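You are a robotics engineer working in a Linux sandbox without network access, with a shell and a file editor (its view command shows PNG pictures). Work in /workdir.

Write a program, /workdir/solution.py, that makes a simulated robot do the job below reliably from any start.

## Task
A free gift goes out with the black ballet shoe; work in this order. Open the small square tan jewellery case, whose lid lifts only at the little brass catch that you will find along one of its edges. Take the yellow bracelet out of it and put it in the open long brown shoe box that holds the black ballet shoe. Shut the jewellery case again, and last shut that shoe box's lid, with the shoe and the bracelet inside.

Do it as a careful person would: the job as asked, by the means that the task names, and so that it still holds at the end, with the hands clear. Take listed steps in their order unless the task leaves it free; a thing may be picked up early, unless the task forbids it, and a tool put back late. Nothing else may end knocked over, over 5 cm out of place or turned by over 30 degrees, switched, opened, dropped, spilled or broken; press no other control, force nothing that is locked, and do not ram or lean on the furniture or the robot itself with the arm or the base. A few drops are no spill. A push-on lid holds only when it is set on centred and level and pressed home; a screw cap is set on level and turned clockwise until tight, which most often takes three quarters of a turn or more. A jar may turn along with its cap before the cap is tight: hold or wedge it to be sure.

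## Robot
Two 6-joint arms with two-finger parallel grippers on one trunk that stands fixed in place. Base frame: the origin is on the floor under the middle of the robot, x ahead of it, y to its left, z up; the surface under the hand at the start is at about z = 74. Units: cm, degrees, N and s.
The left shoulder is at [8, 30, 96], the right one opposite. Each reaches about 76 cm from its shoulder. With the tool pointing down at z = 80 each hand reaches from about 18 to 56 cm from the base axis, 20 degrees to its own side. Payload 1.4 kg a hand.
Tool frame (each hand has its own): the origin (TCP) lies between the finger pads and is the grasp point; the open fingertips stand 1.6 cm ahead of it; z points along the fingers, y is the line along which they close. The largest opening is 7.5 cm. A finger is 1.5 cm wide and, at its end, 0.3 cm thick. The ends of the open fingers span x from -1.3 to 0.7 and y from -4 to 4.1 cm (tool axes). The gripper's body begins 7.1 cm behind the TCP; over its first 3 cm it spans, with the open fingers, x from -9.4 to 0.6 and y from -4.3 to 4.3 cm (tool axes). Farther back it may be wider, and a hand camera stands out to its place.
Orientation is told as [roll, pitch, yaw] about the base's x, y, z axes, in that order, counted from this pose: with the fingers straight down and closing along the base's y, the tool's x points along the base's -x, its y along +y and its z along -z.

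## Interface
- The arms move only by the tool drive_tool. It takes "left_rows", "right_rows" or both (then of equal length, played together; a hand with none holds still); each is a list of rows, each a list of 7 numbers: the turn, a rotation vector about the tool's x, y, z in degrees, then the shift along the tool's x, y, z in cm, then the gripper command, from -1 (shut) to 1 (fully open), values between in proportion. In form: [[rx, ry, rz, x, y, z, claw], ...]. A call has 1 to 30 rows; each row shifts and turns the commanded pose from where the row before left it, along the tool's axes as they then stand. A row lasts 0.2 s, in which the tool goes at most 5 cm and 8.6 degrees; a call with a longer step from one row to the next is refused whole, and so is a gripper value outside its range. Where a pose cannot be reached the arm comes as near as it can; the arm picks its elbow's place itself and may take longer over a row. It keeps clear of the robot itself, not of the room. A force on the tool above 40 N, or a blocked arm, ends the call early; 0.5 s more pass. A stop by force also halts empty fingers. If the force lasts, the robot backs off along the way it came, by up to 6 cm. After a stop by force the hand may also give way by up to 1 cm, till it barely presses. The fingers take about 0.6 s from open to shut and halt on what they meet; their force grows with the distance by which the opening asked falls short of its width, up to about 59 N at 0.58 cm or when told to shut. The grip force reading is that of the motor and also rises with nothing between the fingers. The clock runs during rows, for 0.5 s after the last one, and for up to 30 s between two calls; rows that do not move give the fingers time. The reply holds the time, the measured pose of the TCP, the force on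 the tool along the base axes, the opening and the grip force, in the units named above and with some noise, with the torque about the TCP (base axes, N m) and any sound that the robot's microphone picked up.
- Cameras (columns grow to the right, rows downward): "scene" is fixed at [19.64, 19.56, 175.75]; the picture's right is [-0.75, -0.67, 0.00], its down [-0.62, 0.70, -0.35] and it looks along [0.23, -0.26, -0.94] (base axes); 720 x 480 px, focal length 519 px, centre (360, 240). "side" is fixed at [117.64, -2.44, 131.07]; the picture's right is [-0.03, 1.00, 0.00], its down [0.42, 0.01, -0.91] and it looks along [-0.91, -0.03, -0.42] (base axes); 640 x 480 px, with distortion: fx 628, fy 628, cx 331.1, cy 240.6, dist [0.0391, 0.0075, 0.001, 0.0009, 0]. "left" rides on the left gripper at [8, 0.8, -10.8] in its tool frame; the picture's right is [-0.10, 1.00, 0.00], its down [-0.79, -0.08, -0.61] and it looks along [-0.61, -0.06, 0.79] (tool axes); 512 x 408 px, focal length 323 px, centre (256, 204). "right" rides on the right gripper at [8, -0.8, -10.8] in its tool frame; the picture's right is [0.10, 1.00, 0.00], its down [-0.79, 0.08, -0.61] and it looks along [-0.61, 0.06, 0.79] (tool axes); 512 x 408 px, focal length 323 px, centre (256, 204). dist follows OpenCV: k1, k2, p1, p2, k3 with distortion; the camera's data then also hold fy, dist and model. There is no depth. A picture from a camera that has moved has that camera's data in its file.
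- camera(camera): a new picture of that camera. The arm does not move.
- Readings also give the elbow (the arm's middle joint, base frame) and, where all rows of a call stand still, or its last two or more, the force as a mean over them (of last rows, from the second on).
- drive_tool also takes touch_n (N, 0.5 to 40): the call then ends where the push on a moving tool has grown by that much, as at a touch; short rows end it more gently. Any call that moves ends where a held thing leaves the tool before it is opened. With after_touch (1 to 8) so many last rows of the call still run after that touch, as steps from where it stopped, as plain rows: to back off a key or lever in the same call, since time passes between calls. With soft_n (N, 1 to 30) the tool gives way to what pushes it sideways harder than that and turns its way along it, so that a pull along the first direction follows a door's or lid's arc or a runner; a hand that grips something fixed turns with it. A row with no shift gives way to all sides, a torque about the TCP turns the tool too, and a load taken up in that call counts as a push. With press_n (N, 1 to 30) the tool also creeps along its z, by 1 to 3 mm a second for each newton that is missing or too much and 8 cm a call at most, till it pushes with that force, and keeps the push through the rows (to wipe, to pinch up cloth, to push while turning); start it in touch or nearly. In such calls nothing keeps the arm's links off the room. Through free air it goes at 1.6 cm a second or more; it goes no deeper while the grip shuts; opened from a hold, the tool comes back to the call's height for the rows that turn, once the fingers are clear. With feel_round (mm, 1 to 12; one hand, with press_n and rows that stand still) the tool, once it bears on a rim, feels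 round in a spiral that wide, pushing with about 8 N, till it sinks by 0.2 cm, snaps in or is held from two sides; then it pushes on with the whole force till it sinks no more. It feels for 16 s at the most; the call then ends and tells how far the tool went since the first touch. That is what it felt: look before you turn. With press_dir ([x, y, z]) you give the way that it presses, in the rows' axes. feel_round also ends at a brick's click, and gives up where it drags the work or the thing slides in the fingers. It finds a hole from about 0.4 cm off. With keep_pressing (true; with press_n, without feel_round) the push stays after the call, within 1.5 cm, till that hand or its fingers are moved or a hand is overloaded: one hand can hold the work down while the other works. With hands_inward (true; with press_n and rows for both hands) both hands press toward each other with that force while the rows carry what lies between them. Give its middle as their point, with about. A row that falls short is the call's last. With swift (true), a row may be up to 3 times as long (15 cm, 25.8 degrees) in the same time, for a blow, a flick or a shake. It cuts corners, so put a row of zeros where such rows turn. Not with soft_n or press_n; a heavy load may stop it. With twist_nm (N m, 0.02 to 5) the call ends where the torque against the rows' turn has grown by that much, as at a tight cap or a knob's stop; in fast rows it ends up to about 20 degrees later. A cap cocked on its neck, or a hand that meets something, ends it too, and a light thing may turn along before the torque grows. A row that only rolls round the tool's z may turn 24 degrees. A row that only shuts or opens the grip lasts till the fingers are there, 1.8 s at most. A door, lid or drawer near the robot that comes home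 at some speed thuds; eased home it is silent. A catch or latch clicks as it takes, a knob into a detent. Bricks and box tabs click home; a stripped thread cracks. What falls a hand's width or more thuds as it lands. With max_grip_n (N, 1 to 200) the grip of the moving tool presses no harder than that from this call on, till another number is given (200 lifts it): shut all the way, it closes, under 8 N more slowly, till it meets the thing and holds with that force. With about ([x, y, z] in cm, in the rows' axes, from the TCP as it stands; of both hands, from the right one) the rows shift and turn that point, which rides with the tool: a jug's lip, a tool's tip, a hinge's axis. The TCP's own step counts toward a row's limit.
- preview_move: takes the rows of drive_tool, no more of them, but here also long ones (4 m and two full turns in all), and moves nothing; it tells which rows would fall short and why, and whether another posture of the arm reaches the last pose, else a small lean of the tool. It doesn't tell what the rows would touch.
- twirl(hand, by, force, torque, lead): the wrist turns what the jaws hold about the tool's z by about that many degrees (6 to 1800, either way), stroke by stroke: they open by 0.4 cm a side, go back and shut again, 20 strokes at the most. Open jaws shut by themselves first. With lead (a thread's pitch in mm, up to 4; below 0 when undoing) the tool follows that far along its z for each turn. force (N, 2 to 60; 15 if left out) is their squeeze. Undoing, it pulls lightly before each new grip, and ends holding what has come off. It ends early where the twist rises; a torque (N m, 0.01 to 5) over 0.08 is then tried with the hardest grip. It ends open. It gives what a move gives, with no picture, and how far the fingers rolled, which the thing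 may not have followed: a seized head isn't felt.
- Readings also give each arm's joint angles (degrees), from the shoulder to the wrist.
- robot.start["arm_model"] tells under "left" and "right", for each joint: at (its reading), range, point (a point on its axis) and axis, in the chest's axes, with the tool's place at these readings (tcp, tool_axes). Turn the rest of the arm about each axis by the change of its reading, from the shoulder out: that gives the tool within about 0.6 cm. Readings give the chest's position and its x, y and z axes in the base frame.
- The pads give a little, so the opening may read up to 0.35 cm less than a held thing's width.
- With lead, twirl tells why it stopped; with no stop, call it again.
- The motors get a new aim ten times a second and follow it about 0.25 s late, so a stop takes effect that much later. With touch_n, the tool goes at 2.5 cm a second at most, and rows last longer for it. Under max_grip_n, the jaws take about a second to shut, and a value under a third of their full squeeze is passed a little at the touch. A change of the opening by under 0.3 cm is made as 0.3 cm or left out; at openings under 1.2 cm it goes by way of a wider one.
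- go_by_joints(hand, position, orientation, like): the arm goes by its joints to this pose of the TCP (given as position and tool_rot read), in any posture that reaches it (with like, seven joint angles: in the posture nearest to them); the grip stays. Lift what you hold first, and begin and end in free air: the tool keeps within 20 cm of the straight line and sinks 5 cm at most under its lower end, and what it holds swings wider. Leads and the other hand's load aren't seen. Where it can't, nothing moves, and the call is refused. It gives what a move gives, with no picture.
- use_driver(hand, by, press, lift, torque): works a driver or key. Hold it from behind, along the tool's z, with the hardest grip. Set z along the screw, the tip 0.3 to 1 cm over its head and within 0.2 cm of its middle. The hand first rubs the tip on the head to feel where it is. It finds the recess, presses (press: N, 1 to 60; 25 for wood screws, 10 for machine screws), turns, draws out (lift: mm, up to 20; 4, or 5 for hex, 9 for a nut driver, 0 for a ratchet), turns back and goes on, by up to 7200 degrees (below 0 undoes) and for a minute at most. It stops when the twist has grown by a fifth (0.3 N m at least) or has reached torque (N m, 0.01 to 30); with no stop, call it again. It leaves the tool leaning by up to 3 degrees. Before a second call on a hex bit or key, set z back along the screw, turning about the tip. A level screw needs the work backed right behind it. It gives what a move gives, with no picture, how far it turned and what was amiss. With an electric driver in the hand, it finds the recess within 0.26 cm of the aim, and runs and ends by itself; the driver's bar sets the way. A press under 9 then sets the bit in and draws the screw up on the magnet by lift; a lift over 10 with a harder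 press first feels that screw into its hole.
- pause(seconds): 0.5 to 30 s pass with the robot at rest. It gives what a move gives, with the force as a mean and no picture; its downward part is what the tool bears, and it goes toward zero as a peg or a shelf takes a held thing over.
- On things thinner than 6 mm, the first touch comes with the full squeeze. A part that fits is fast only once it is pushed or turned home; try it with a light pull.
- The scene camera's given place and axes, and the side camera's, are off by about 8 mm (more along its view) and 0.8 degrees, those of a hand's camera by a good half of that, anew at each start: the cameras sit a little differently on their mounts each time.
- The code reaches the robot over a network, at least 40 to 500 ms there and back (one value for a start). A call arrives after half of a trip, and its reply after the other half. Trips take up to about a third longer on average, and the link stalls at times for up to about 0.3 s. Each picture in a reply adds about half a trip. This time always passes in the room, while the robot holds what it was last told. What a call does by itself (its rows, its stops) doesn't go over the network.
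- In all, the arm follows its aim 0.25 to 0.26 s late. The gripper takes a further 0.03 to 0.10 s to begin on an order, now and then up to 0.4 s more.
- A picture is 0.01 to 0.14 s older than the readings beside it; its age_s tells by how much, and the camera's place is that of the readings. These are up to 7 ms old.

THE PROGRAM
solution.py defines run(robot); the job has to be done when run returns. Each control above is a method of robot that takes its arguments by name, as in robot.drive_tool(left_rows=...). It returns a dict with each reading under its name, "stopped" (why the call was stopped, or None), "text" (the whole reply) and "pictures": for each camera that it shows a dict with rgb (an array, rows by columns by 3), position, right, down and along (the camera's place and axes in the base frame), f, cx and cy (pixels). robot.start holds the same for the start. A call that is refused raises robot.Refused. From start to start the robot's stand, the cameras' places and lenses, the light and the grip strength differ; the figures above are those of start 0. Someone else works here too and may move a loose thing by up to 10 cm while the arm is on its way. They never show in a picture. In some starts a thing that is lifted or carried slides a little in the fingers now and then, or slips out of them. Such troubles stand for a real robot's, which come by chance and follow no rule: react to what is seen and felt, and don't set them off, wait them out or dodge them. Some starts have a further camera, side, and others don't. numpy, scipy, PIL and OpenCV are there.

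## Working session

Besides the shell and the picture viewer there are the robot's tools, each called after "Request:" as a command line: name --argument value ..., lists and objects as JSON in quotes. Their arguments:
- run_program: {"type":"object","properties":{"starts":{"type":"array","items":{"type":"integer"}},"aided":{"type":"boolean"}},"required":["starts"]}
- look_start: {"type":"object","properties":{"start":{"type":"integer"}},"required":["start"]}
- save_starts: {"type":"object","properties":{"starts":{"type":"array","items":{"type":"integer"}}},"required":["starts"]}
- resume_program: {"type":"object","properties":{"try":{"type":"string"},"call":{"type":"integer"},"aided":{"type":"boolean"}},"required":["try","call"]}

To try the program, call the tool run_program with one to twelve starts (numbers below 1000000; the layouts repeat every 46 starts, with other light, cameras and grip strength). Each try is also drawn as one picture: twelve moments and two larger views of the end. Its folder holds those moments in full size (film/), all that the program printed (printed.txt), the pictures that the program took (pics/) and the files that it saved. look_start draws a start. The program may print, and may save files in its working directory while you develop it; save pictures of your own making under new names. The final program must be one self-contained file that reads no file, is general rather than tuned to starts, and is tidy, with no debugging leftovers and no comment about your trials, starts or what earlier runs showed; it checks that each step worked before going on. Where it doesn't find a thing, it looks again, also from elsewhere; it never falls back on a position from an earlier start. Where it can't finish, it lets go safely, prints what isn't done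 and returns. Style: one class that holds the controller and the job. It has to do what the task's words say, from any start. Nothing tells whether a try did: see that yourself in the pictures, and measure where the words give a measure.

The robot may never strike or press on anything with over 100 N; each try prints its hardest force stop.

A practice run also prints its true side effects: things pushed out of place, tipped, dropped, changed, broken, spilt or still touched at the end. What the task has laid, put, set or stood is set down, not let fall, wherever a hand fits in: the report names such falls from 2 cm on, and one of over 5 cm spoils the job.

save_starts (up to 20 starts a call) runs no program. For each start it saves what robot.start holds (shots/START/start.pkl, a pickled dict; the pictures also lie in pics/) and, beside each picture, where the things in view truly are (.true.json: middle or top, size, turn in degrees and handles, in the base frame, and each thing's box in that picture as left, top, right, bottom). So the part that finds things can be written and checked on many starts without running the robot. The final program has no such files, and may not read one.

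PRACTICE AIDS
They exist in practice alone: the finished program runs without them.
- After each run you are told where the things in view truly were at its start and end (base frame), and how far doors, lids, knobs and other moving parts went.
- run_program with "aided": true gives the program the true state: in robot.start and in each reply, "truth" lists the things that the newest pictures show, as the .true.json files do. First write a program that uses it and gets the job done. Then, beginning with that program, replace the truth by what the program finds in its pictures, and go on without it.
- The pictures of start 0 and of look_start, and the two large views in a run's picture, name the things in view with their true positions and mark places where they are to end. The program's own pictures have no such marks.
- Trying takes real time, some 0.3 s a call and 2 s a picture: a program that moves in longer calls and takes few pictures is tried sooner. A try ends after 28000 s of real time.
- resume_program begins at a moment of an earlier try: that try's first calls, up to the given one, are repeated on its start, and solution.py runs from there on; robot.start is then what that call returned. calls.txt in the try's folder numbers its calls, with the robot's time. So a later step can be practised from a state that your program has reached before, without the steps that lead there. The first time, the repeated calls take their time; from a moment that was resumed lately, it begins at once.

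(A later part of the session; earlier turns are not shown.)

View /workdir/dev/m1.png

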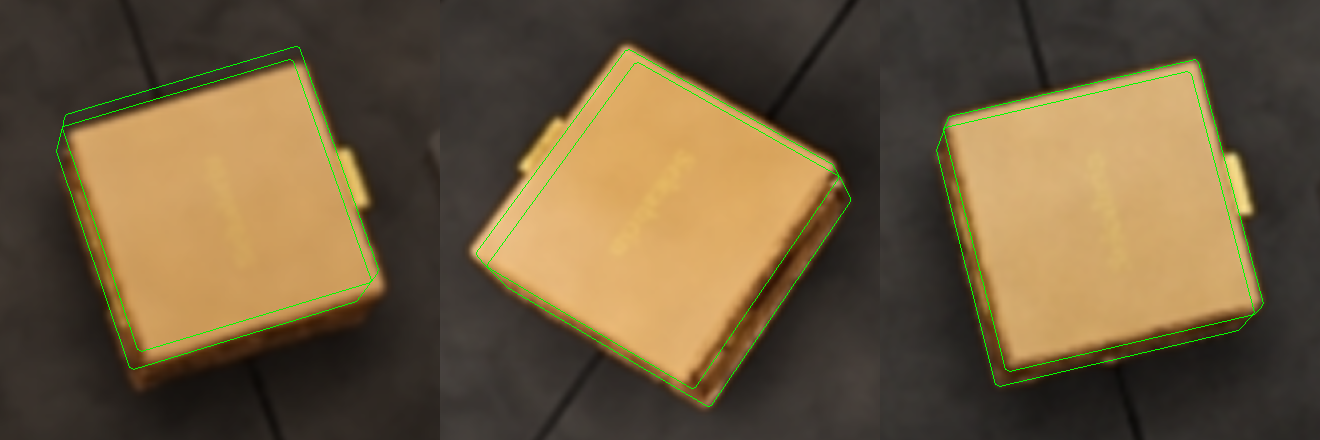

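```bash
cd /workdir; ls -la . dev; cat dev/p_head.py
```

```text
.:
total 40
drwxr-xr-x  7 agent agent  4096 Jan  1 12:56 .
drwxr-xr-x 22 root  root   4096 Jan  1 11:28 ..
drwxr-xr-x  2 agent agent  4096 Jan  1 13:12 dev
drwxr-xr-x  2 agent agent  4096 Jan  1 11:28 pics
drwxr-xr-x  4 agent agent  4096 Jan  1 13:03 runs
drwxr-xr-x 48 agent agent  4096 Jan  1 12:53 shots
-rw-r--r--  1 agent agent 11301 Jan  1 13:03 solution.py
drwxr-xr-x  3 agent agent  4096 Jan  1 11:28 start0

dev:
total 7444
drwxr-xr-x 2 agent agent    4096 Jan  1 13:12 .
drwxr-xr-x 7 agent agent    4096 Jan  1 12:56 ..
-rw-r--r-- 1 agent agent    1080 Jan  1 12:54 crop.py
-rw-r--r-- 1 agent agent     753 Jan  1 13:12 dbg.py
-rw-r--r-- 1 agent agent     973 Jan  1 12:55 e1.py
-rw-r--r-- 1 agent agent    1205 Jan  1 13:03 e2.py
-rw-r--r-- 1 agent agent  773584 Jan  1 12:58 f_a.png
-rw-r--r-- 1 agent agent  789012 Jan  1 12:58 f_b.png
-rw-r--r-- 1 agent agent  740162 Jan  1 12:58 f_c.png
-rw-r--r-- 1 agent agent  736726 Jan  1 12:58 f_d.png
-rw-r--r-- 1 agent agent  745894 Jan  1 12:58 f_e.png
-rw-r--r-- 1 agent agent    2587 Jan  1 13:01 fing.pkl
-rw-r--r-- 1 agent agent    3565 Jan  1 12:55 lib0.py
-rw-r--r-- 1 agent agent    1411 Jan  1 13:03 lib1.py
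-rw-r--r-- 1 agent agent  445960 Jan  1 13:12 m1.png
-rw-r--r-- 1 agent agent 3264835 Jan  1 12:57 m2.png
-rw-r--r-- 1 agent agent     838 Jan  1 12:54 mont.py
-rw-r--r-- 1 agent agent    7495 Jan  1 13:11 p_case_vis.py
-rw-r--r-- 1 agent agent    7247 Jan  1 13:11 p_head.py
-rw-r--r-- 1 agent agent   11430 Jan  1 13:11 p_motion.py
-rw-r--r-- 1 agent agent     803 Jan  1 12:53 summ.py
-rw-r--r-- 1 agent agent     887 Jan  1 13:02 t1.py
-rw-r--r-- 1 agent agent     577 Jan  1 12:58 t2.py
-rw-r--r-- 1 agent agent    1128 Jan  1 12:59 t3.py
-rw-r--r-- 1 agent agent    3976 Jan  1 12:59 t4.py
-rw-r--r-- 1 agent agent     460 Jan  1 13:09 t5.py
-rw-r--r-- 1 agent agent     942 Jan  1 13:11 t6.py
-rw-r--r-- 1 agent agent     491 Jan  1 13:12 t7.py
-rw-r--r-- 1 agent agent    5120 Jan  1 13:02 vis0.py
"""Moves the bracelet from the jewellery case into the shoe box and shuts both.

The right hand works the case; it passes the bracelet to the left hand, which works
the shoe box. Units are cm, degrees and N.

Case and shoe box are both hinged boxes. The state of one is [x, y, z, yaw, lid]: the
middle of its underside, its turn about the vertical and the lid's angle. In its own
frame x runs along the hinge, y from the lid's free edge to the hinge, and z up.
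"""
import itertools

import cv2
import numpy as np
from scipy.ndimage import gaussian_filter, map_coordinates
from scipy.optimize import least_squares

X, Y, Z = np.eye(3)
TABLE_Z = 74.0

CASE_HALF, CASE_RIM, CASE_LID = 5.0, 2.8, 1.45
CASE_HINGE = np.array([0.0, CASE_HALF, CASE_RIM])
CASE_FLOOR = 0.4
CATCH = np.array([0.0, -5.42, 3.4])
CATCH_WIDTH = 2.55

BOX_HALF_LENGTH, BOX_HALF_WIDTH, BOX_RIM = 15.4, 6.4, 10.2
BOX_HINGE = np.array([0.0, 6.5, 10.3])
BOX_WALL, BOX_LID_WIDTH, BOX_LIP = 0.3, 13.2, 2.0

RING_RADIUS, RING_WALL, RING_HEIGHT = 3.05, 0.8, 1.0

OPEN = 7.5
FINGERTIP = np.array([0.1, 0.0, 1.55])
# One finger's outline as its hand camera sees it, from the pad's far edge round the tip
# (tool axes, y counted outward from the pad), and the samples taken on each stretch.
FINGER = np.array([[-4.57, 0.19, -3.21], [-1.56, -0.03, -0.07], [-0.42, 0.0, 1.46],
                   [0.59, 0.02, 1.52], [0.62, 0.26, 1.6], [0.68, 0.76, -1.24],
                   [0.75, 2.17, -4.77]])
FINGER_SAMPLES = (14, 8, 5, 2, 14, 14)
# The right hand camera's nominal place and axes (right, down, along) in the tool frame.
CAMERA_PLACE = np.array([8.0, -0.8, -10.8])
CAMERA_AXES = np.array([[0.0974, 0.9953, 0.0], [-0.787, 0.077, -0.6122],
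                        [-0.6093, 0.0597, 0.7907]])
ROWS_PER_CALL = 30


def unit(v):
    return v / np.linalg.norm(v, axis=-1, keepdims=True)


def turn(vector):
    """Rotation matrix of a rotation vector."""
    return cv2.Rodrigues(np.radians(np.asarray(vector, float)))[0]


def turn_vector(matrix):
    return np.degrees(cv2.Rodrigues(matrix)[0].ravel())


def attitude(yaw, pitch=0.0, roll=0.0):
    """Tool axes as columns; a negative pitch points the fingers toward the heading."""
    return turn(Z * yaw) @ turn(Y * pitch) @ turn(X * roll) @ np.diag([-1.0, 1.0, -1.0])


def heading(vector):
    return np.degrees(np.arctan2(vector[1], vector[0]))


def wrap(angle):
    return (angle + 180.0) % 360.0 - 180.0


def placed(state, points):
    """Points of a hinged box's own frame in the base frame."""
    return np.asarray(points) @ turn(Z * state[3]).T + state[:3]


def local(state, points):
    return (np.asarray(points) - state[:3]) @ turn(Z * state[3])


def swung(points, hinge, angle):
    """Points of a shut lid, once it is opened by the angle."""
    return (np.asarray(points) - hinge) @ turn(-X * angle).T + hinge


def chamfered(low, high, bevel=0.12):
    corners = []
    for upper in itertools.product((False, True), repeat=3):
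        corner, inward = np.where(upper, high, low), np.where(upper, -bevel, bevel)
        corners += [corner + inward * (1 - axis) for axis in np.eye(3)]
    return np.array(corners)


def along(start, end, count):
    """Evenly spread points on a line, and the line's direction at each."""
    start, end = np.asarray(start, float), np.asarray(end, float)
    share = (np.arange(count)[:, None] + 0.5) / count
    return start + share * (end - start), np.tile(unit(end - start), (count, 1))


def project(view, points):
    seen = (np.asarray(points) - view["place"]) @ view["axes"].T
    return view["centre"] + view["f"] * seen[..., :2] / np.maximum(seen[..., 2:], 1e-3)


def project_edge(view, points, ahead):
    """Pixels of edge points, and the normals there, given a point a little ahead of each."""
    pixels = project(view, points)
    tangents = unit(project(view, ahead) - pixels + 1e-12)
    return pixels, tangents[:, ::-1] * [1, -1]


def sample(image, pixels, outside=0.0):
    return map_coordinates(image, [pixels[..., 1], pixels[..., 0]], order=1, cval=outside)


def is_free(view, pixels):
    """Whether pixels lie in the picture and off the camera's own gripper."""
    return sample(view["free"], pixels) > 0.9


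def plan_view(view, image, middle, half, step, outside=0.0):
    """An image redrawn on the level plane through the middle; rows run along x."""
    ticks = np.arange(-half, half + step / 2, step)
    points = middle + ticks[:, None, None] * X + ticks[None, :, None] * Y
    pixels = project(view, points)
    values = np.where(is_free(view, pixels), sample(image, pixels), outside)
    return values.astype(np.float32), points


def tan_image(view):
    """High on tan leather and brown card, lit or shaded, and low on grey."""
    return view["rgb"][..., 0] - 0.7 * view["rgb"][..., 2]


def gold_image(view):
    """From 0 to 1: how yellow, rather than tan or grey, each pixel is."""
    red, green, blue = np.moveaxis(view["rgb"], 2, 0)
    yellow = (green - blue - 0.9 * np.abs(red - green)) / (green + 40)
    return np.clip((yellow - 0.12) / 0.18, 0, 1)


def nearest_peaks(response, offsets):
    """Offset and height of the highest peak in each row of a response."""
    rows = np.arange(len(response))
    top = response.argmax(1).clip(1, len(offsets) - 2)
    before, peak, after = (response[rows, top + k] for k in (-1, 0, 1))
    shift = 0.5 * (before - after) / np.minimum(before - 2 * peak + after, -1e-9)
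    return offsets[top] + np.clip(shift, -1, 1) * (offsets[1] - offsets[0]), peak


def step_response(image, floor):
    """Response to an image falling along the normal; 1 means a clear edge."""
    def respond(pixels, normals):
        return (sample(image, pixels - normals) - sample(image, pixels + normals)) / floor
    return respond


def align(view, edges, respond, guess, sigma, reaches):
    """Fits a model's edges to a picture.

    edges(x) picks the samples that show at the parameters x, and returns a function that
    gives their pixels and normals for any parameters. Returns the fitted parameters and
    the share of the samples that lie on an edge of the picture.
    """
    guess = np.asarray(guess, float)
    x = guess.copy()
    for reach in reaches:
        drawn = edges(x)
        pixels, normals = drawn(x)
        free = is_free(view, pixels)
        if free.sum() < 20:
            return x, 0.0
        offsets = np.arange(-reach, reach + 0.1, 0.5)
        line = pixels[:, None] + offsets[:, None] * normals[:, None]
        response = respond(line, normals[:, None]) * is_free(view, line)
        offset, height = nearest_peaks(response * (1 - 0.3 * (offsets / reach) ** 2), offsets)
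        goal = pixels + offset[:, None] * normals
        weight = np.clip(2 * height - 0.6, 0, 1) * free
        scale = max(reach / 6, 0.6)

        def misses(trial):
            return ((drawn(trial)[0] - goal) * normals).sum(1)

        def residuals(trial):
            damped = misses(trial) / scale
            damped *= np.sqrt(np.log1p(damped ** 2 + 1e-9) / (damped ** 2 + 1e-9))
            return np.r_[damped * weight, 2 * (trial - guess) / sigma]

        x = least_squares(residuals, x, x_scale=sigma, max_nfev=15).x
    return x, ((np.abs(misses(x)) < 1.5) & (weight > 0.3)).sum() / free.sum()
```

```bash
cd /workdir; cat dev/p_motion.py; cat dev/p_case_vis.py
```

```text
class GiftPacker:
    """Controller and job. A step that can't be finished raises RuntimeError."""

    def __init__(self, robot):
        self.robot = robot
        self.state = robot.start
        self.chest = np.array(robot.start["chest position"], float)
        self.model = robot.start["arm_model"]
        # Per hand: the turn from its attitude as read to the true one, its commanded pose
        # (as read), its commanded opening, and its camera's offset from the nominal mount.
        self.skew = {hand: np.eye(3) for hand in self.model}
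        self.aim = {hand: self.pose(hand) for hand in self.model}
        self.opening = {hand: OPEN for hand in self.model}
        self.mount = {hand: np.zeros(6) for hand in self.model}
        self.case = None
        self.box = None

    # ---------------------------------------------------------------- arms

    def pose(self, hand):
        roll, pitch, yaw = self.state[hand + "_tool_rot"]
        return (np.array(self.state[hand + "_position"], float),
                self.skew[hand] @ attitude(yaw, pitch, roll))

    def width(self, hand):
        return self.state[hand + "_gripper_width"]

    def joints(self, hand):
        return np.array(self.state[hand + "_joint angles"], float)

    def forward(self, hand, joints):
        """Tool pose at these joint angles, and each joint's point and axis."""
        arm = self.model[hand]
        axes, shift, points, lines = np.eye(3), self.chest, [], []
        for angle, at, point, axis in zip(joints, arm["at"], arm["point"], arm["axis"]):
            points.append(axes @ point + shift)
            lines.append(axes @ axis)
            axes = axes @ turn(np.array(axis) * (angle - at))
            shift = points[-1] - axes @ point
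        tool = self.skew[hand] @ axes @ np.array(arm["tool_axes"]).T
        return axes @ arm["tcp"] + shift, tool, np.array(points), np.array(lines)

    def solve(self, hand, place, axes):
        """Joint angles for a tool pose, clear of the limits and of a straight elbow, or None."""
        arm = self.model[hand]
        low, high = np.array(arm["range"], float).T
        margin = np.where(high > low, 3.0, 0.0)
        low, high = low + margin, high - margin
        low[3] = 28.0
        swing = heading(place - self.chest - arm["point"][0]) * arm["axis"][0][2]
        joints = np.array([swing, 35.0, 0.0, 90.0, 30.0, 90.0, 0.0])
        for _ in range(60):
            tip, tool, points, lines = self.forward(hand, joints)
            miss = np.r_[place - tip, 20 * np.radians(turn_vector(axes @ tool.T))]
            if np.linalg.norm(miss) < 0.1:
                return joints
            jacobian = np.c_[np.cross(lines, tip - points), 20 * lines].T
            change = np.degrees(jacobian.T @ np.linalg.solve(jacobian @ jacobian.T + 4 * np.eye(6), miss))
            joints = np.clip(joints + change * min(1, 25 / np.abs(change).max()), low, high)
        return None

    def first_reachable(self, hand, paths, purpose):
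        for path in paths:
            if all(self.solve(hand, *pose) is not None for pose in (path[0], path[len(path) // 2], path[-1])):
                return path
        raise RuntimeError(f"the {hand} hand can't reach far enough to {purpose}")

    def move(self, hand, path, opening=None, step=2.5, wait=0, **options):
        """Drives a hand through poses; returns why it was stopped, or None."""
        if opening is not None:
            self.opening[hand] = opening
        claw = 2 * self.opening[hand] / OPEN - 1
        rows = []
        place, axes = self.aim[hand]
        for goal, goal_axes in path:
            spin = turn_vector(axes.T @ self.skew[hand].T @ goal_axes)
            count = int(max(np.linalg.norm(goal - place) / step, np.linalg.norm(spin) / 7)) + 1
            for _ in range(count):
                rows.append([*(spin / count), *(axes.T @ (goal - place) / count), claw])
                axes = axes @ turn(spin / count)
            place = goal
        rows += [[0, 0, 0, 0, 0, 0, claw]] * wait
        self.aim[hand] = place, axes
        for first in range(0, len(rows), ROWS_PER_CALL):
            batch = np.array(rows[first:first + ROWS_PER_CALL], float).tolist()
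            self.state = self.robot.drive_tool(**{hand + "_rows": batch}, **options)
            if self.state["stopped"]:
                place, axes = self.pose(hand)
                self.aim[hand] = place, self.skew[hand].T @ axes
                return self.state["stopped"]
        return None

    def aimed(self, hand):
        place, axes = self.aim[hand]
        return place, self.skew[hand] @ axes

    def shift(self, hand, offset, **options):
        place, axes = self.aimed(hand)
        return self.move(hand, [(place + offset, axes)], **options)

    def travel(self, hand, place, axes, opening=None):
        """A long move through free air, evenly in the joints, so that no limit is met."""
        start, end = self.joints(hand), self.solve(hand, place, axes)
        path = []
        if end is not None:
            count = int(np.abs(end - start).max() / 6) + 1
            path = [self.forward(hand, start + (end - start) * k / count)[:2] for k in range(1, count)]
        return self.move(hand, path + [(place, axes)], opening, step=3.5)

    def settle(self, hand, place, axes, within=0.12):
        """Works off what the joints' friction leaves between the tool and a pose."""
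        for _ in range(5):
            now, now_axes = self.pose(hand)
            miss, spin = place - now, turn_vector(axes @ now_axes.T)
            if np.linalg.norm(miss) < within and np.linalg.norm(spin) < 1.5:
                return
            aim, aim_axes = self.aimed(hand)
            if np.linalg.norm(aim + 0.8 * miss - place) > 2.0:
                return
            if self.move(hand, [(aim + 0.8 * miss, turn(0.6 * spin) @ aim_axes)]):
                return

    def arrive(self, hand, place, axes, within=0.12, **options):
        stopped = self.move(hand, [(place, axes)], **options)
        if not stopped:
            self.settle(hand, place, axes, within)
        return stopped

    def grip(self, hand, force):
        """Shuts the fingers and returns their opening."""
        self.move(hand, [], opening=0.0, wait=7, max_grip_n=force)
        return self.width(hand)

    def spread(self, hand, opening):
        self.move(hand, [], opening=opening, wait=4)

    # ---------------------------------------------------------------- cameras

    @staticmethod
    def mounted(hand, offset):
        """Place and axes of a hand's camera in the tool frame."""
        mirror = np.array([1, 1 if hand == "right" else -1, 1])
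        axes = CAMERA_AXES * mirror * np.array([[mirror[1]], [1], [1]])
        return {"place": CAMERA_PLACE * mirror + offset[:3], "axes": axes @ turn(offset[3:]).T}

    def view(self, camera):
        """A new picture, with the camera's calibrated pose and a mask of its own gripper."""
        picture = self.robot.camera(camera=camera)["pictures"][camera]
        rgb, focal = np.asarray(picture["rgb"]), picture["f"]
        if np.any(picture.get("dist", 0)):
            lens = np.array([[focal, 0, picture["cx"]], [0, picture.get("fy", focal), picture["cy"]], [0, 0, 1]])
            plain = np.array([[focal, 0, picture["cx"]], [0, focal, picture["cy"]], [0, 0, 1]])
            rgb = cv2.undistort(rgb, lens, np.asarray(picture["dist"], float), None, plain)
        view = {"rgb": cv2.GaussianBlur(rgb.astype(np.float32), (0, 0), 0.7), "f": focal,
                "centre": np.array([picture["cx"], picture["cy"]]) - 0.5,
                "free": np.ones(rgb.shape[:2], np.float32),
                "place": np.array(picture["position"], float),
                "axes": np.array([picture[k] for k in ("right", "down", "along")], float)}
        if camera in self.model:
            view.update(self.mounted(camera, self.mount[camera]))
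            self.mask_gripper(view, self.width(camera))
            place, axes = self.pose(camera)
            view.update(place=place + axes @ view["place"], axes=view["axes"] @ axes.T, tool=place)
        return view

    @staticmethod
    def mask_gripper(view, opening):
        outline = np.r_[[[-7.0, 0.2, -6.0]], FINGER, [[0.75, 3.2, -7.1], [0.75, 0.0, -8.5]]]
        shapes = [outline * [1, side, 1] + Y * side * opening / 2 for side in (-1, 1)]
        shapes.append([[0.6, -12, -6.2], [0.6, 12, -6.2], [0.6, 12, -12], [0.6, -12, -12]])
        for shape in shapes:
            corners = project(view, shape).round().astype(np.int32)
            cv2.fillPoly(view["free"], [corners], 0)
            cv2.polylines(view["free"], [corners], True, 0, 7)

    def calibrate(self, hand):
        """Finds how the camera sits on its mount from the outline of the fingers."""
        view = dict(self.view(hand), **self.mounted(hand, np.zeros(6)))
        view["free"] = np.ones_like(view["free"])
        stretches = []
        for side in (-1, 1):
            outline = FINGER * [1, side, 1] + Y * side * self.width(hand) / 2
            for start, end, count in zip(outline, outline[1:], FINGER_SAMPLES):
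                stretches.append(along(*(start, end)[::side], count))
        points, tangents = (np.concatenate(part) for part in zip(*stretches))

        def drawn(offset):
            return project_edge(dict(view, **self.mounted(hand, offset)), points, points + 0.01 * tangents)

        dark = -np.log(view["rgb"].sum(2) + 40)
        slope_v, slope_u = np.gradient(gaussian_filter(dark, 1.3))
        normals = drawn(np.zeros(6))[1]
        seen = (points - view["place"]) @ view["axes"].T
        ticks = np.arange(-1.6, 1.61, 0.08)
        best, guess = -np.inf, None
        for depth in np.arange(-2.4, 2.41, 0.15):
            u, v = ((view["centre"][k] + view["f"] * (seen[:, k] - ticks[:, None]) / (seen[:, 2] - depth))
                    .round().astype(int).clip(0, dark.shape[1 - k] - 1) for k in (0, 1))
            fall = -slope_u[v[None], u[:, None]] * normals[:, 0] - slope_v[v[None], u[:, None]] * normals[:, 1]
            score = fall.clip(-0.02, 0.06).mean(2)
            if score.max() > best:
                i, j = np.unravel_index(score.argmax(), score.shape)
                best, guess = score.max(), np.r_[np.array([ticks[i], ticks[j], depth]) @ view["axes"], 0, 0, 0]
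        offset, share = align(view, lambda _: drawn, step_response(dark, 0.1), guess,
                              np.array([1, 1, 1, 0.6, 0.6, 0.6]), (5, 3, 2))
        if share > 0.6:
            self.mount[hand] = offset
        return share > 0.6

    def look_at(self, hand, target, yaw, distance, leans=(0, 10, 20, 30, 40)):
        """Points a hand's camera at a place, just above the open fingertips, and takes a view."""
        camera = self.mounted(hand, self.mount[hand])
        spot = camera["place"] + distance * unit(np.array([0, -0.2, 1]) @ camera["axes"])
        poses = [[(target - attitude(yaw, -lean) @ spot, attitude(yaw, -lean))] for lean in leans]
        self.travel(hand, *self.first_reachable(hand, poses, "take a look")[0], opening=OPEN)
        return self.view(hand)

    @staticmethod
    def tilted(view, tilt):
        """The view of a hand that is turned a little about its grasp point."""
        if "tool" not in view:
            return view
        axes = turn(tilt)
        return dict(view, place=view["tool"] + axes @ (view["place"] - view["tool"]), axes=view["axes"] @ axes.T)

    # ---------------------------------------------------------------- seeing the case

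    def fit_case(self, view, guess, sigma, reaches):
        """Fits the case's outline. The parameters are its state and the hand's tilt about x and y."""
        half = np.array([CASE_HALF, CASE_HALF, 0])
        base = chamfered(-half, half + Z * CASE_RIM)
        lid = chamfered(Z * CASE_RIM - half, half + Z * (CASE_RIM + CASE_LID))

        def world(x, points, on_lid):
            return placed(x, np.where(on_lid, swung(points, CASE_HINGE, x[4]), points))

        def edges(x):
            seen = self.tilted(view, [*x[5:], 0])
            pixels = [project(seen, world(x, part, part is lid)).astype(np.float32) for part in (base, lid)]
            hulls = [cv2.convexHull(part, returnPoints=False)[:, 0] for part in pixels]
            samples = [(base[0], X, False)]
            for k, part in enumerate((base, lid)):
                other = pixels[1 - k][hulls[1 - k]]
                for a, b in zip(hulls[k], np.roll(hulls[k], -1)):
                    count = int(min(np.linalg.norm(pixels[k][a] - pixels[k][b]), 300) / 4)
                    if count < 2:
                        continue
                    points, tangents = along(part[a], part[b], count)
                    for point, tangent, pixel in zip(points, tangents, project(seen, world(x, points, k == 1))):
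                        if cv2.pointPolygonTest(other, tuple(pixel), True) < 0.7:
                            samples.append((point, tangent, k == 1))
            points, tangents, on_lid = (np.array(part) for part in zip(*samples))
            return lambda trial: project_edge(self.tilted(view, [*trial[5:], 0]),
                                              world(trial, points, on_lid[:, None]),
                                              world(trial, points + 0.01 * tangents, on_lid[:, None]))

        return align(view, edges, step_response(tan_image(view), 20), np.r_[guess, 0, 0], np.array(sigma), reaches)

    @staticmethod
    def tan_squares(view, middle, half, count=4):
        """The likeliest places and turns of a lone tan square of the case's size."""
        step = 0.5
        tan, points = plan_view(view, np.clip((tan_image(view) - 50) / 25, 0, 1), middle, half, step, 0.4)
        ticks = np.arange(-10, 10.1, step)
        grid = ticks[:, None, None] * X + ticks[None, :, None] * Y
        yaws, scores = np.arange(-45, 45, 7.5), []
        for yaw in yaws:
            size = np.abs(grid @ turn(Z * yaw)).max(2)
            inside, around = size < CASE_HALF - 0.3, np.abs(size - CASE_HALF - 1.7) < 1.1
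            scores.append(cv2.filter2D(tan, -1, inside / inside.sum() - around / around.sum()))
        scores, found = np.array(scores), []
        for _ in range(count):
            k, i, j = np.unravel_index(scores.argmax(), scores.shape)
            if scores[k, i, j] < 0.4:
                break
            found.append((points[i, j], yaws[k]))
            scores[:, np.linalg.norm(points - points[i, j], axis=2) < 5] = 0
        return found

    def search_shut_case(self, view, middle, half):
        """The shut case's state, with the yaw still open to quarter turns, and the hand's tilt; or None."""
        top = CASE_RIM + CASE_LID
        by_hand = "tool" in view
        sigma = [3, 3, 2 if by_hand else 0.3, 10, 0.01, 4, 4]
        fits = [self.fit_case(view, [*(place - Z * top), yaw, 0], sigma, (16, 10, 6, 3, 3) if by_hand else (7, 4, 2))
                for place, yaw in self.tan_squares(view, middle + Z * top, half)]
        best, share = max(fits, key=lambda fit: fit[1], default=(None, 0))
        return best if share > 0.65 else None

    @staticmethod
    def catch_side(view, case):
        """The case's yaw with the catch where its own frame has it, or None if that isn't plain."""
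        contrasts = []
        for quarter in range(4):
            state = case + [0, 0, 0, 90 * quarter, 0]
            colours = []
            for middle in (0, -2.3, 2.3):
                patch = [CATCH + [middle + a, b, 0.15] for a in np.linspace(-0.6, 0.6, 5) for b in (-0.2, 0)]
                pixels = project(view, placed(state, patch))
                pixels = pixels[is_free(view, pixels)]
                if len(pixels):
                    colours.append([sample(plane, pixels).mean() for plane in np.moveaxis(view["rgb"], 2, 0)])
            colours = np.array(colours)
            contrasts.append(np.linalg.norm(colours[1:] - colours[0], axis=1).min() if len(colours) == 3 else 0)
        second, best = np.argsort(contrasts)[-2:]
        if contrasts[best] > max(30, 2 * contrasts[second]):
            return wrap(case[3] + 90 * best)
        return None

    def adopt(self, hand, fit):
        """Takes over the hand's tilt from a fit and returns the state in it."""
        self.skew[hand] = turn([*fit[5:], 0]) @ self.skew[hand]
        return fit[:5]

    def track_case(self, view, lids, slack=1.0):
        """Updates the case from a right hand view, trying these lid angles; tells whether it fitted."""
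        sigma = [slack, slack, 0.7, 3 * slack, 15 if max(lids) else 0.01, 1.5, 1.5]
        fits = [self.fit_case(view, [*self.case[:4], lid], sigma, (20, 12, 6, 3, 3)) for lid in lids]
        best, share = max(fits, key=lambda fit: fit[1])
        if share > 0.55:
            self.case = self.adopt("right", best)
        return share > 0.55

    # ---------------------------------------------------------------- seeing the bracelet

    @staticmethod
    def ring_points(count=72):
        angles = np.linspace(0, 2 * np.pi, count, endpoint=False)
        return RING_RADIUS * np.c_[np.cos(angles), np.sin(angles), 0 * angles]

    def search_ring(self, view, middle, half):
        """The middle of a bracelet that lies flat near this place, at its height; or None."""
        step = 0.15 if half < 12 else 0.3
        gold, points = plan_view(view, gold_image(view), middle, half + 5, step, 0.2)
        ticks = np.arange(-round(4.8 / step), round(4.8 / step) + 1) * step
        off = np.abs(np.hypot(ticks[:, None], ticks) - RING_RADIUS)
        band, beside = off < RING_WALL / 2, np.abs(off - RING_WALL - 0.3) < 0.35
        score = cv2.filter2D(gold, -1, band / band.sum() - beside / beside.sum())
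        score[np.abs(points - middle).max(2) > half] = 0
        best = np.unravel_index(score.argmax(), score.shape)
        return points[best] if score[best] > 0.3 else None

    def fit_ring(self, view, middle, axes, sigma):
        """Refines the bracelet's middle and axes (z is its normal); also gives the share of it seen."""
        ring = self.ring_points() @ axes.T
        pixel = np.linalg.norm(middle - view["place"]) / view["f"]
        gold = gaussian_filter(gold_image(view), 0.25 * RING_WALL / pixel)

        def drawn(x):
            points = middle + x[:3] + ring @ turn(axes[:, :2] @ x[3:]).T
            pixels = project(view, points)
            tangents = unit(np.roll(pixels, 1, 0) - np.roll(pixels, -1, 0))
            return pixels, tangents[:, ::-1] * [1, -1]

        def respond(pixels, normals):
            across = normals * 0.8 * RING_WALL / pixel
            return (2 * sample(gold, pixels) - sample(gold, pixels - across) - sample(gold, pixels + across)) / 0.6

        x, share = align(view, lambda _: drawn, respond, np.zeros(5), np.array(sigma),
                         [reach / pixel for reach in (1.2, 0.7, 0.5)])
        return middle + x[:3], turn(axes[:, :2] @ x[3:]) @ axes, share
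```

```bash
cd /workdir; cat dev/e2.py; cat dev/t6.py; cat dev/dbg.py; cat dev/mont.py
```

```text
def run(robot):
    d=Dev2(robot);h='right'
    c=np.array(d.thing('jewelry case')[0]['centre'])-[0,0,1.4];C=np.eye(3)
    tilt=40
    Rg=rpy(0,-tilt,90)
    grip=np.array([-.55,0,.75])
    tab=np.array([0,-5.42,3.4])
    d.go(h,c+tab+[0,-3,8],rpy(0,-15,90),tag='over')
    c,C,m,fr=case_fit(d.look(h,'a'),c,C,H=4.25);print(c,torv(C),m,fr)
    for off,cl in(([0,-1.5,3.5],.3),([0,-.8,1.2],.3),([0,0,0],.3)):
        R=C@Rg;p=c+C@(tab+off)-R@grip
        d.go(h,p,R,claw=cl,tag='near');d.settle(h,p,R)
        c,C,m,fr=case_fit(d.look(h,'b%d'%off[2]),c,C,H=4.25,search=(8,4,3,3));print(c,torv(C),m,fr)
        a,Ra=d.pose(h);print('tab in tool',Ra.T@(c+C@tab-a))
    d.truth('side','s0')
    d.path(h,[],claw=-1,hold=6,max_grip_n=15,tag='shut');d.look(h,'c')
    p0,Ra=d.pose(h);d.cmd[h]
    piv=c+C@[0,5,2.8];pc,Rc=d.cmd[h]
    for a0,a1 in((0,10),(10,25),(25,45),(45,65)):
        way=[(piv+rv([-a,0,0])@(pc-piv),rv([-a,0,0])@Rc) for a in np.arange(a0+2.5,a1+.1,2.5)]
        d.path(h,way,tag='arc%d'%a1);d.truth('side','s%d'%a1)
    d.look(h,'d')
    d.path(h,[],claw=.3,hold=6,tag='open');d.truth('side','s99')
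    d.go(h,d.cmd[h][0]+[0,-6,4]);d.truth('side','s100');d.look(h,'e');d.snap('scene','sc')
import pickle,json,time
src=''.join(open(f'dev/{n}.py').read() for n in('p_head','p_motion','p_case_vis'));exec(src)
np.set_printoptions(precision=2,suppress=True,linewidth=200)
class Fake:
    def __init__(s,st): s.start=st;s.pics=dict(st['pictures'])
    def camera(s,camera): return {'pictures':s.pics}
if __name__=='__main__':
  errs=[]
  for n in range(46):
    st=pickle.load(open(f'shots/{n}/start.pkl','rb'));g=GiftPacker(Fake(st))
    tr=[t for t in json.load(open(f'shots/{n}/pics/000_scene.true.json'))['things'] if t['name']=='jewelry case'][0]['centre']
    t=time.time();ok=[g.calibrate(h) for h in('right','left')]
    v=g.view('scene');f=g.search_shut_case(v,np.array([50,-10,74.]),45)
    if f is None: print(n,'none');continue
    y=g.catch_side(v,f[:5]);errs.append(f[:4]-[*tr[:2],74,0])
    if not all(ok) or y is None or abs(y)>5: print(n,ok,errs[-1],y,round(time.time()-t,1))
  print(np.std(errs,0),np.abs(errs).max(0))
def draw_case(g,view,x,k=2):
    im=cv2.resize(view['rgb'][:,:,::-1].clip(0,255).astype(np.uint8),None,fx=k,fy=k,interpolation=cv2.INTER_CUBIC)
    v=g.tilted(view,[*x[5:7],0]) if len(x)>5 else view
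    half=np.array([5.,5,0])
    for P in (chamfered(-half,half+Z*CASE_RIM),swung(chamfered(Z*CASE_RIM-half,half+Z*(CASE_RIM+CASE_LID)),CASE_HINGE,x[4])):
        u=((project(v,placed(x,P))+.5)*k).astype(np.int32);cv2.polylines(im,[cv2.convexHull(u)],True,(0,255,0))
    return im
def draw_pts(view,P,k=1,im=None,col=(0,0,255)):
    if im is None: im=cv2.resize(view['rgb'][:,:,::-1].clip(0,255).astype(np.uint8),None,fx=k,fy=k)
    for u in (project(view,P)+.5)*k:
        if abs(u).max()<5000: cv2.circle(im,tuple(u.astype(int)),1,col,-1)
    return im
import sys,cv2,numpy as np
def mont(files,cols,out,scale=1.0,labels=None):
    ims=[]
    for i,f in enumerate(files):
        im=cv2.imread(f) if isinstance(f,str) else f
        if scale!=1: im=cv2.resize(im,None,fx=scale,fy=scale,interpolation=cv2.INTER_AREA if scale<1 else cv2.INTER_CUBIC)
        if labels: cv2.putText(im,str(labels[i]),(4,16),0,0.55,(0,255,0),2)
        ims.append(im)
    h=max(i.shape[0] for i in ims);w=max(i.shape[1] for i in ims)
    rows=(len(ims)+cols-1)//cols
    M=np.zeros((rows*h,cols*w,3),np.uint8)
    for k,i in enumerate(ims): M[k//cols*h:k//cols*h+i.shape[0],k%cols*w:k%cols*w+i.shape[1]]=i
    cv2.imwrite(out,M)
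if __name__=='__main__':
    mont(sys.argv[4:],int(sys.argv[2]),sys.argv[1],float(sys.argv[3]),[f.split('/')[-3]+'/'+f.split('/')[-1] if f.count('/')>1 else f for f in sys.argv[4:]])
```

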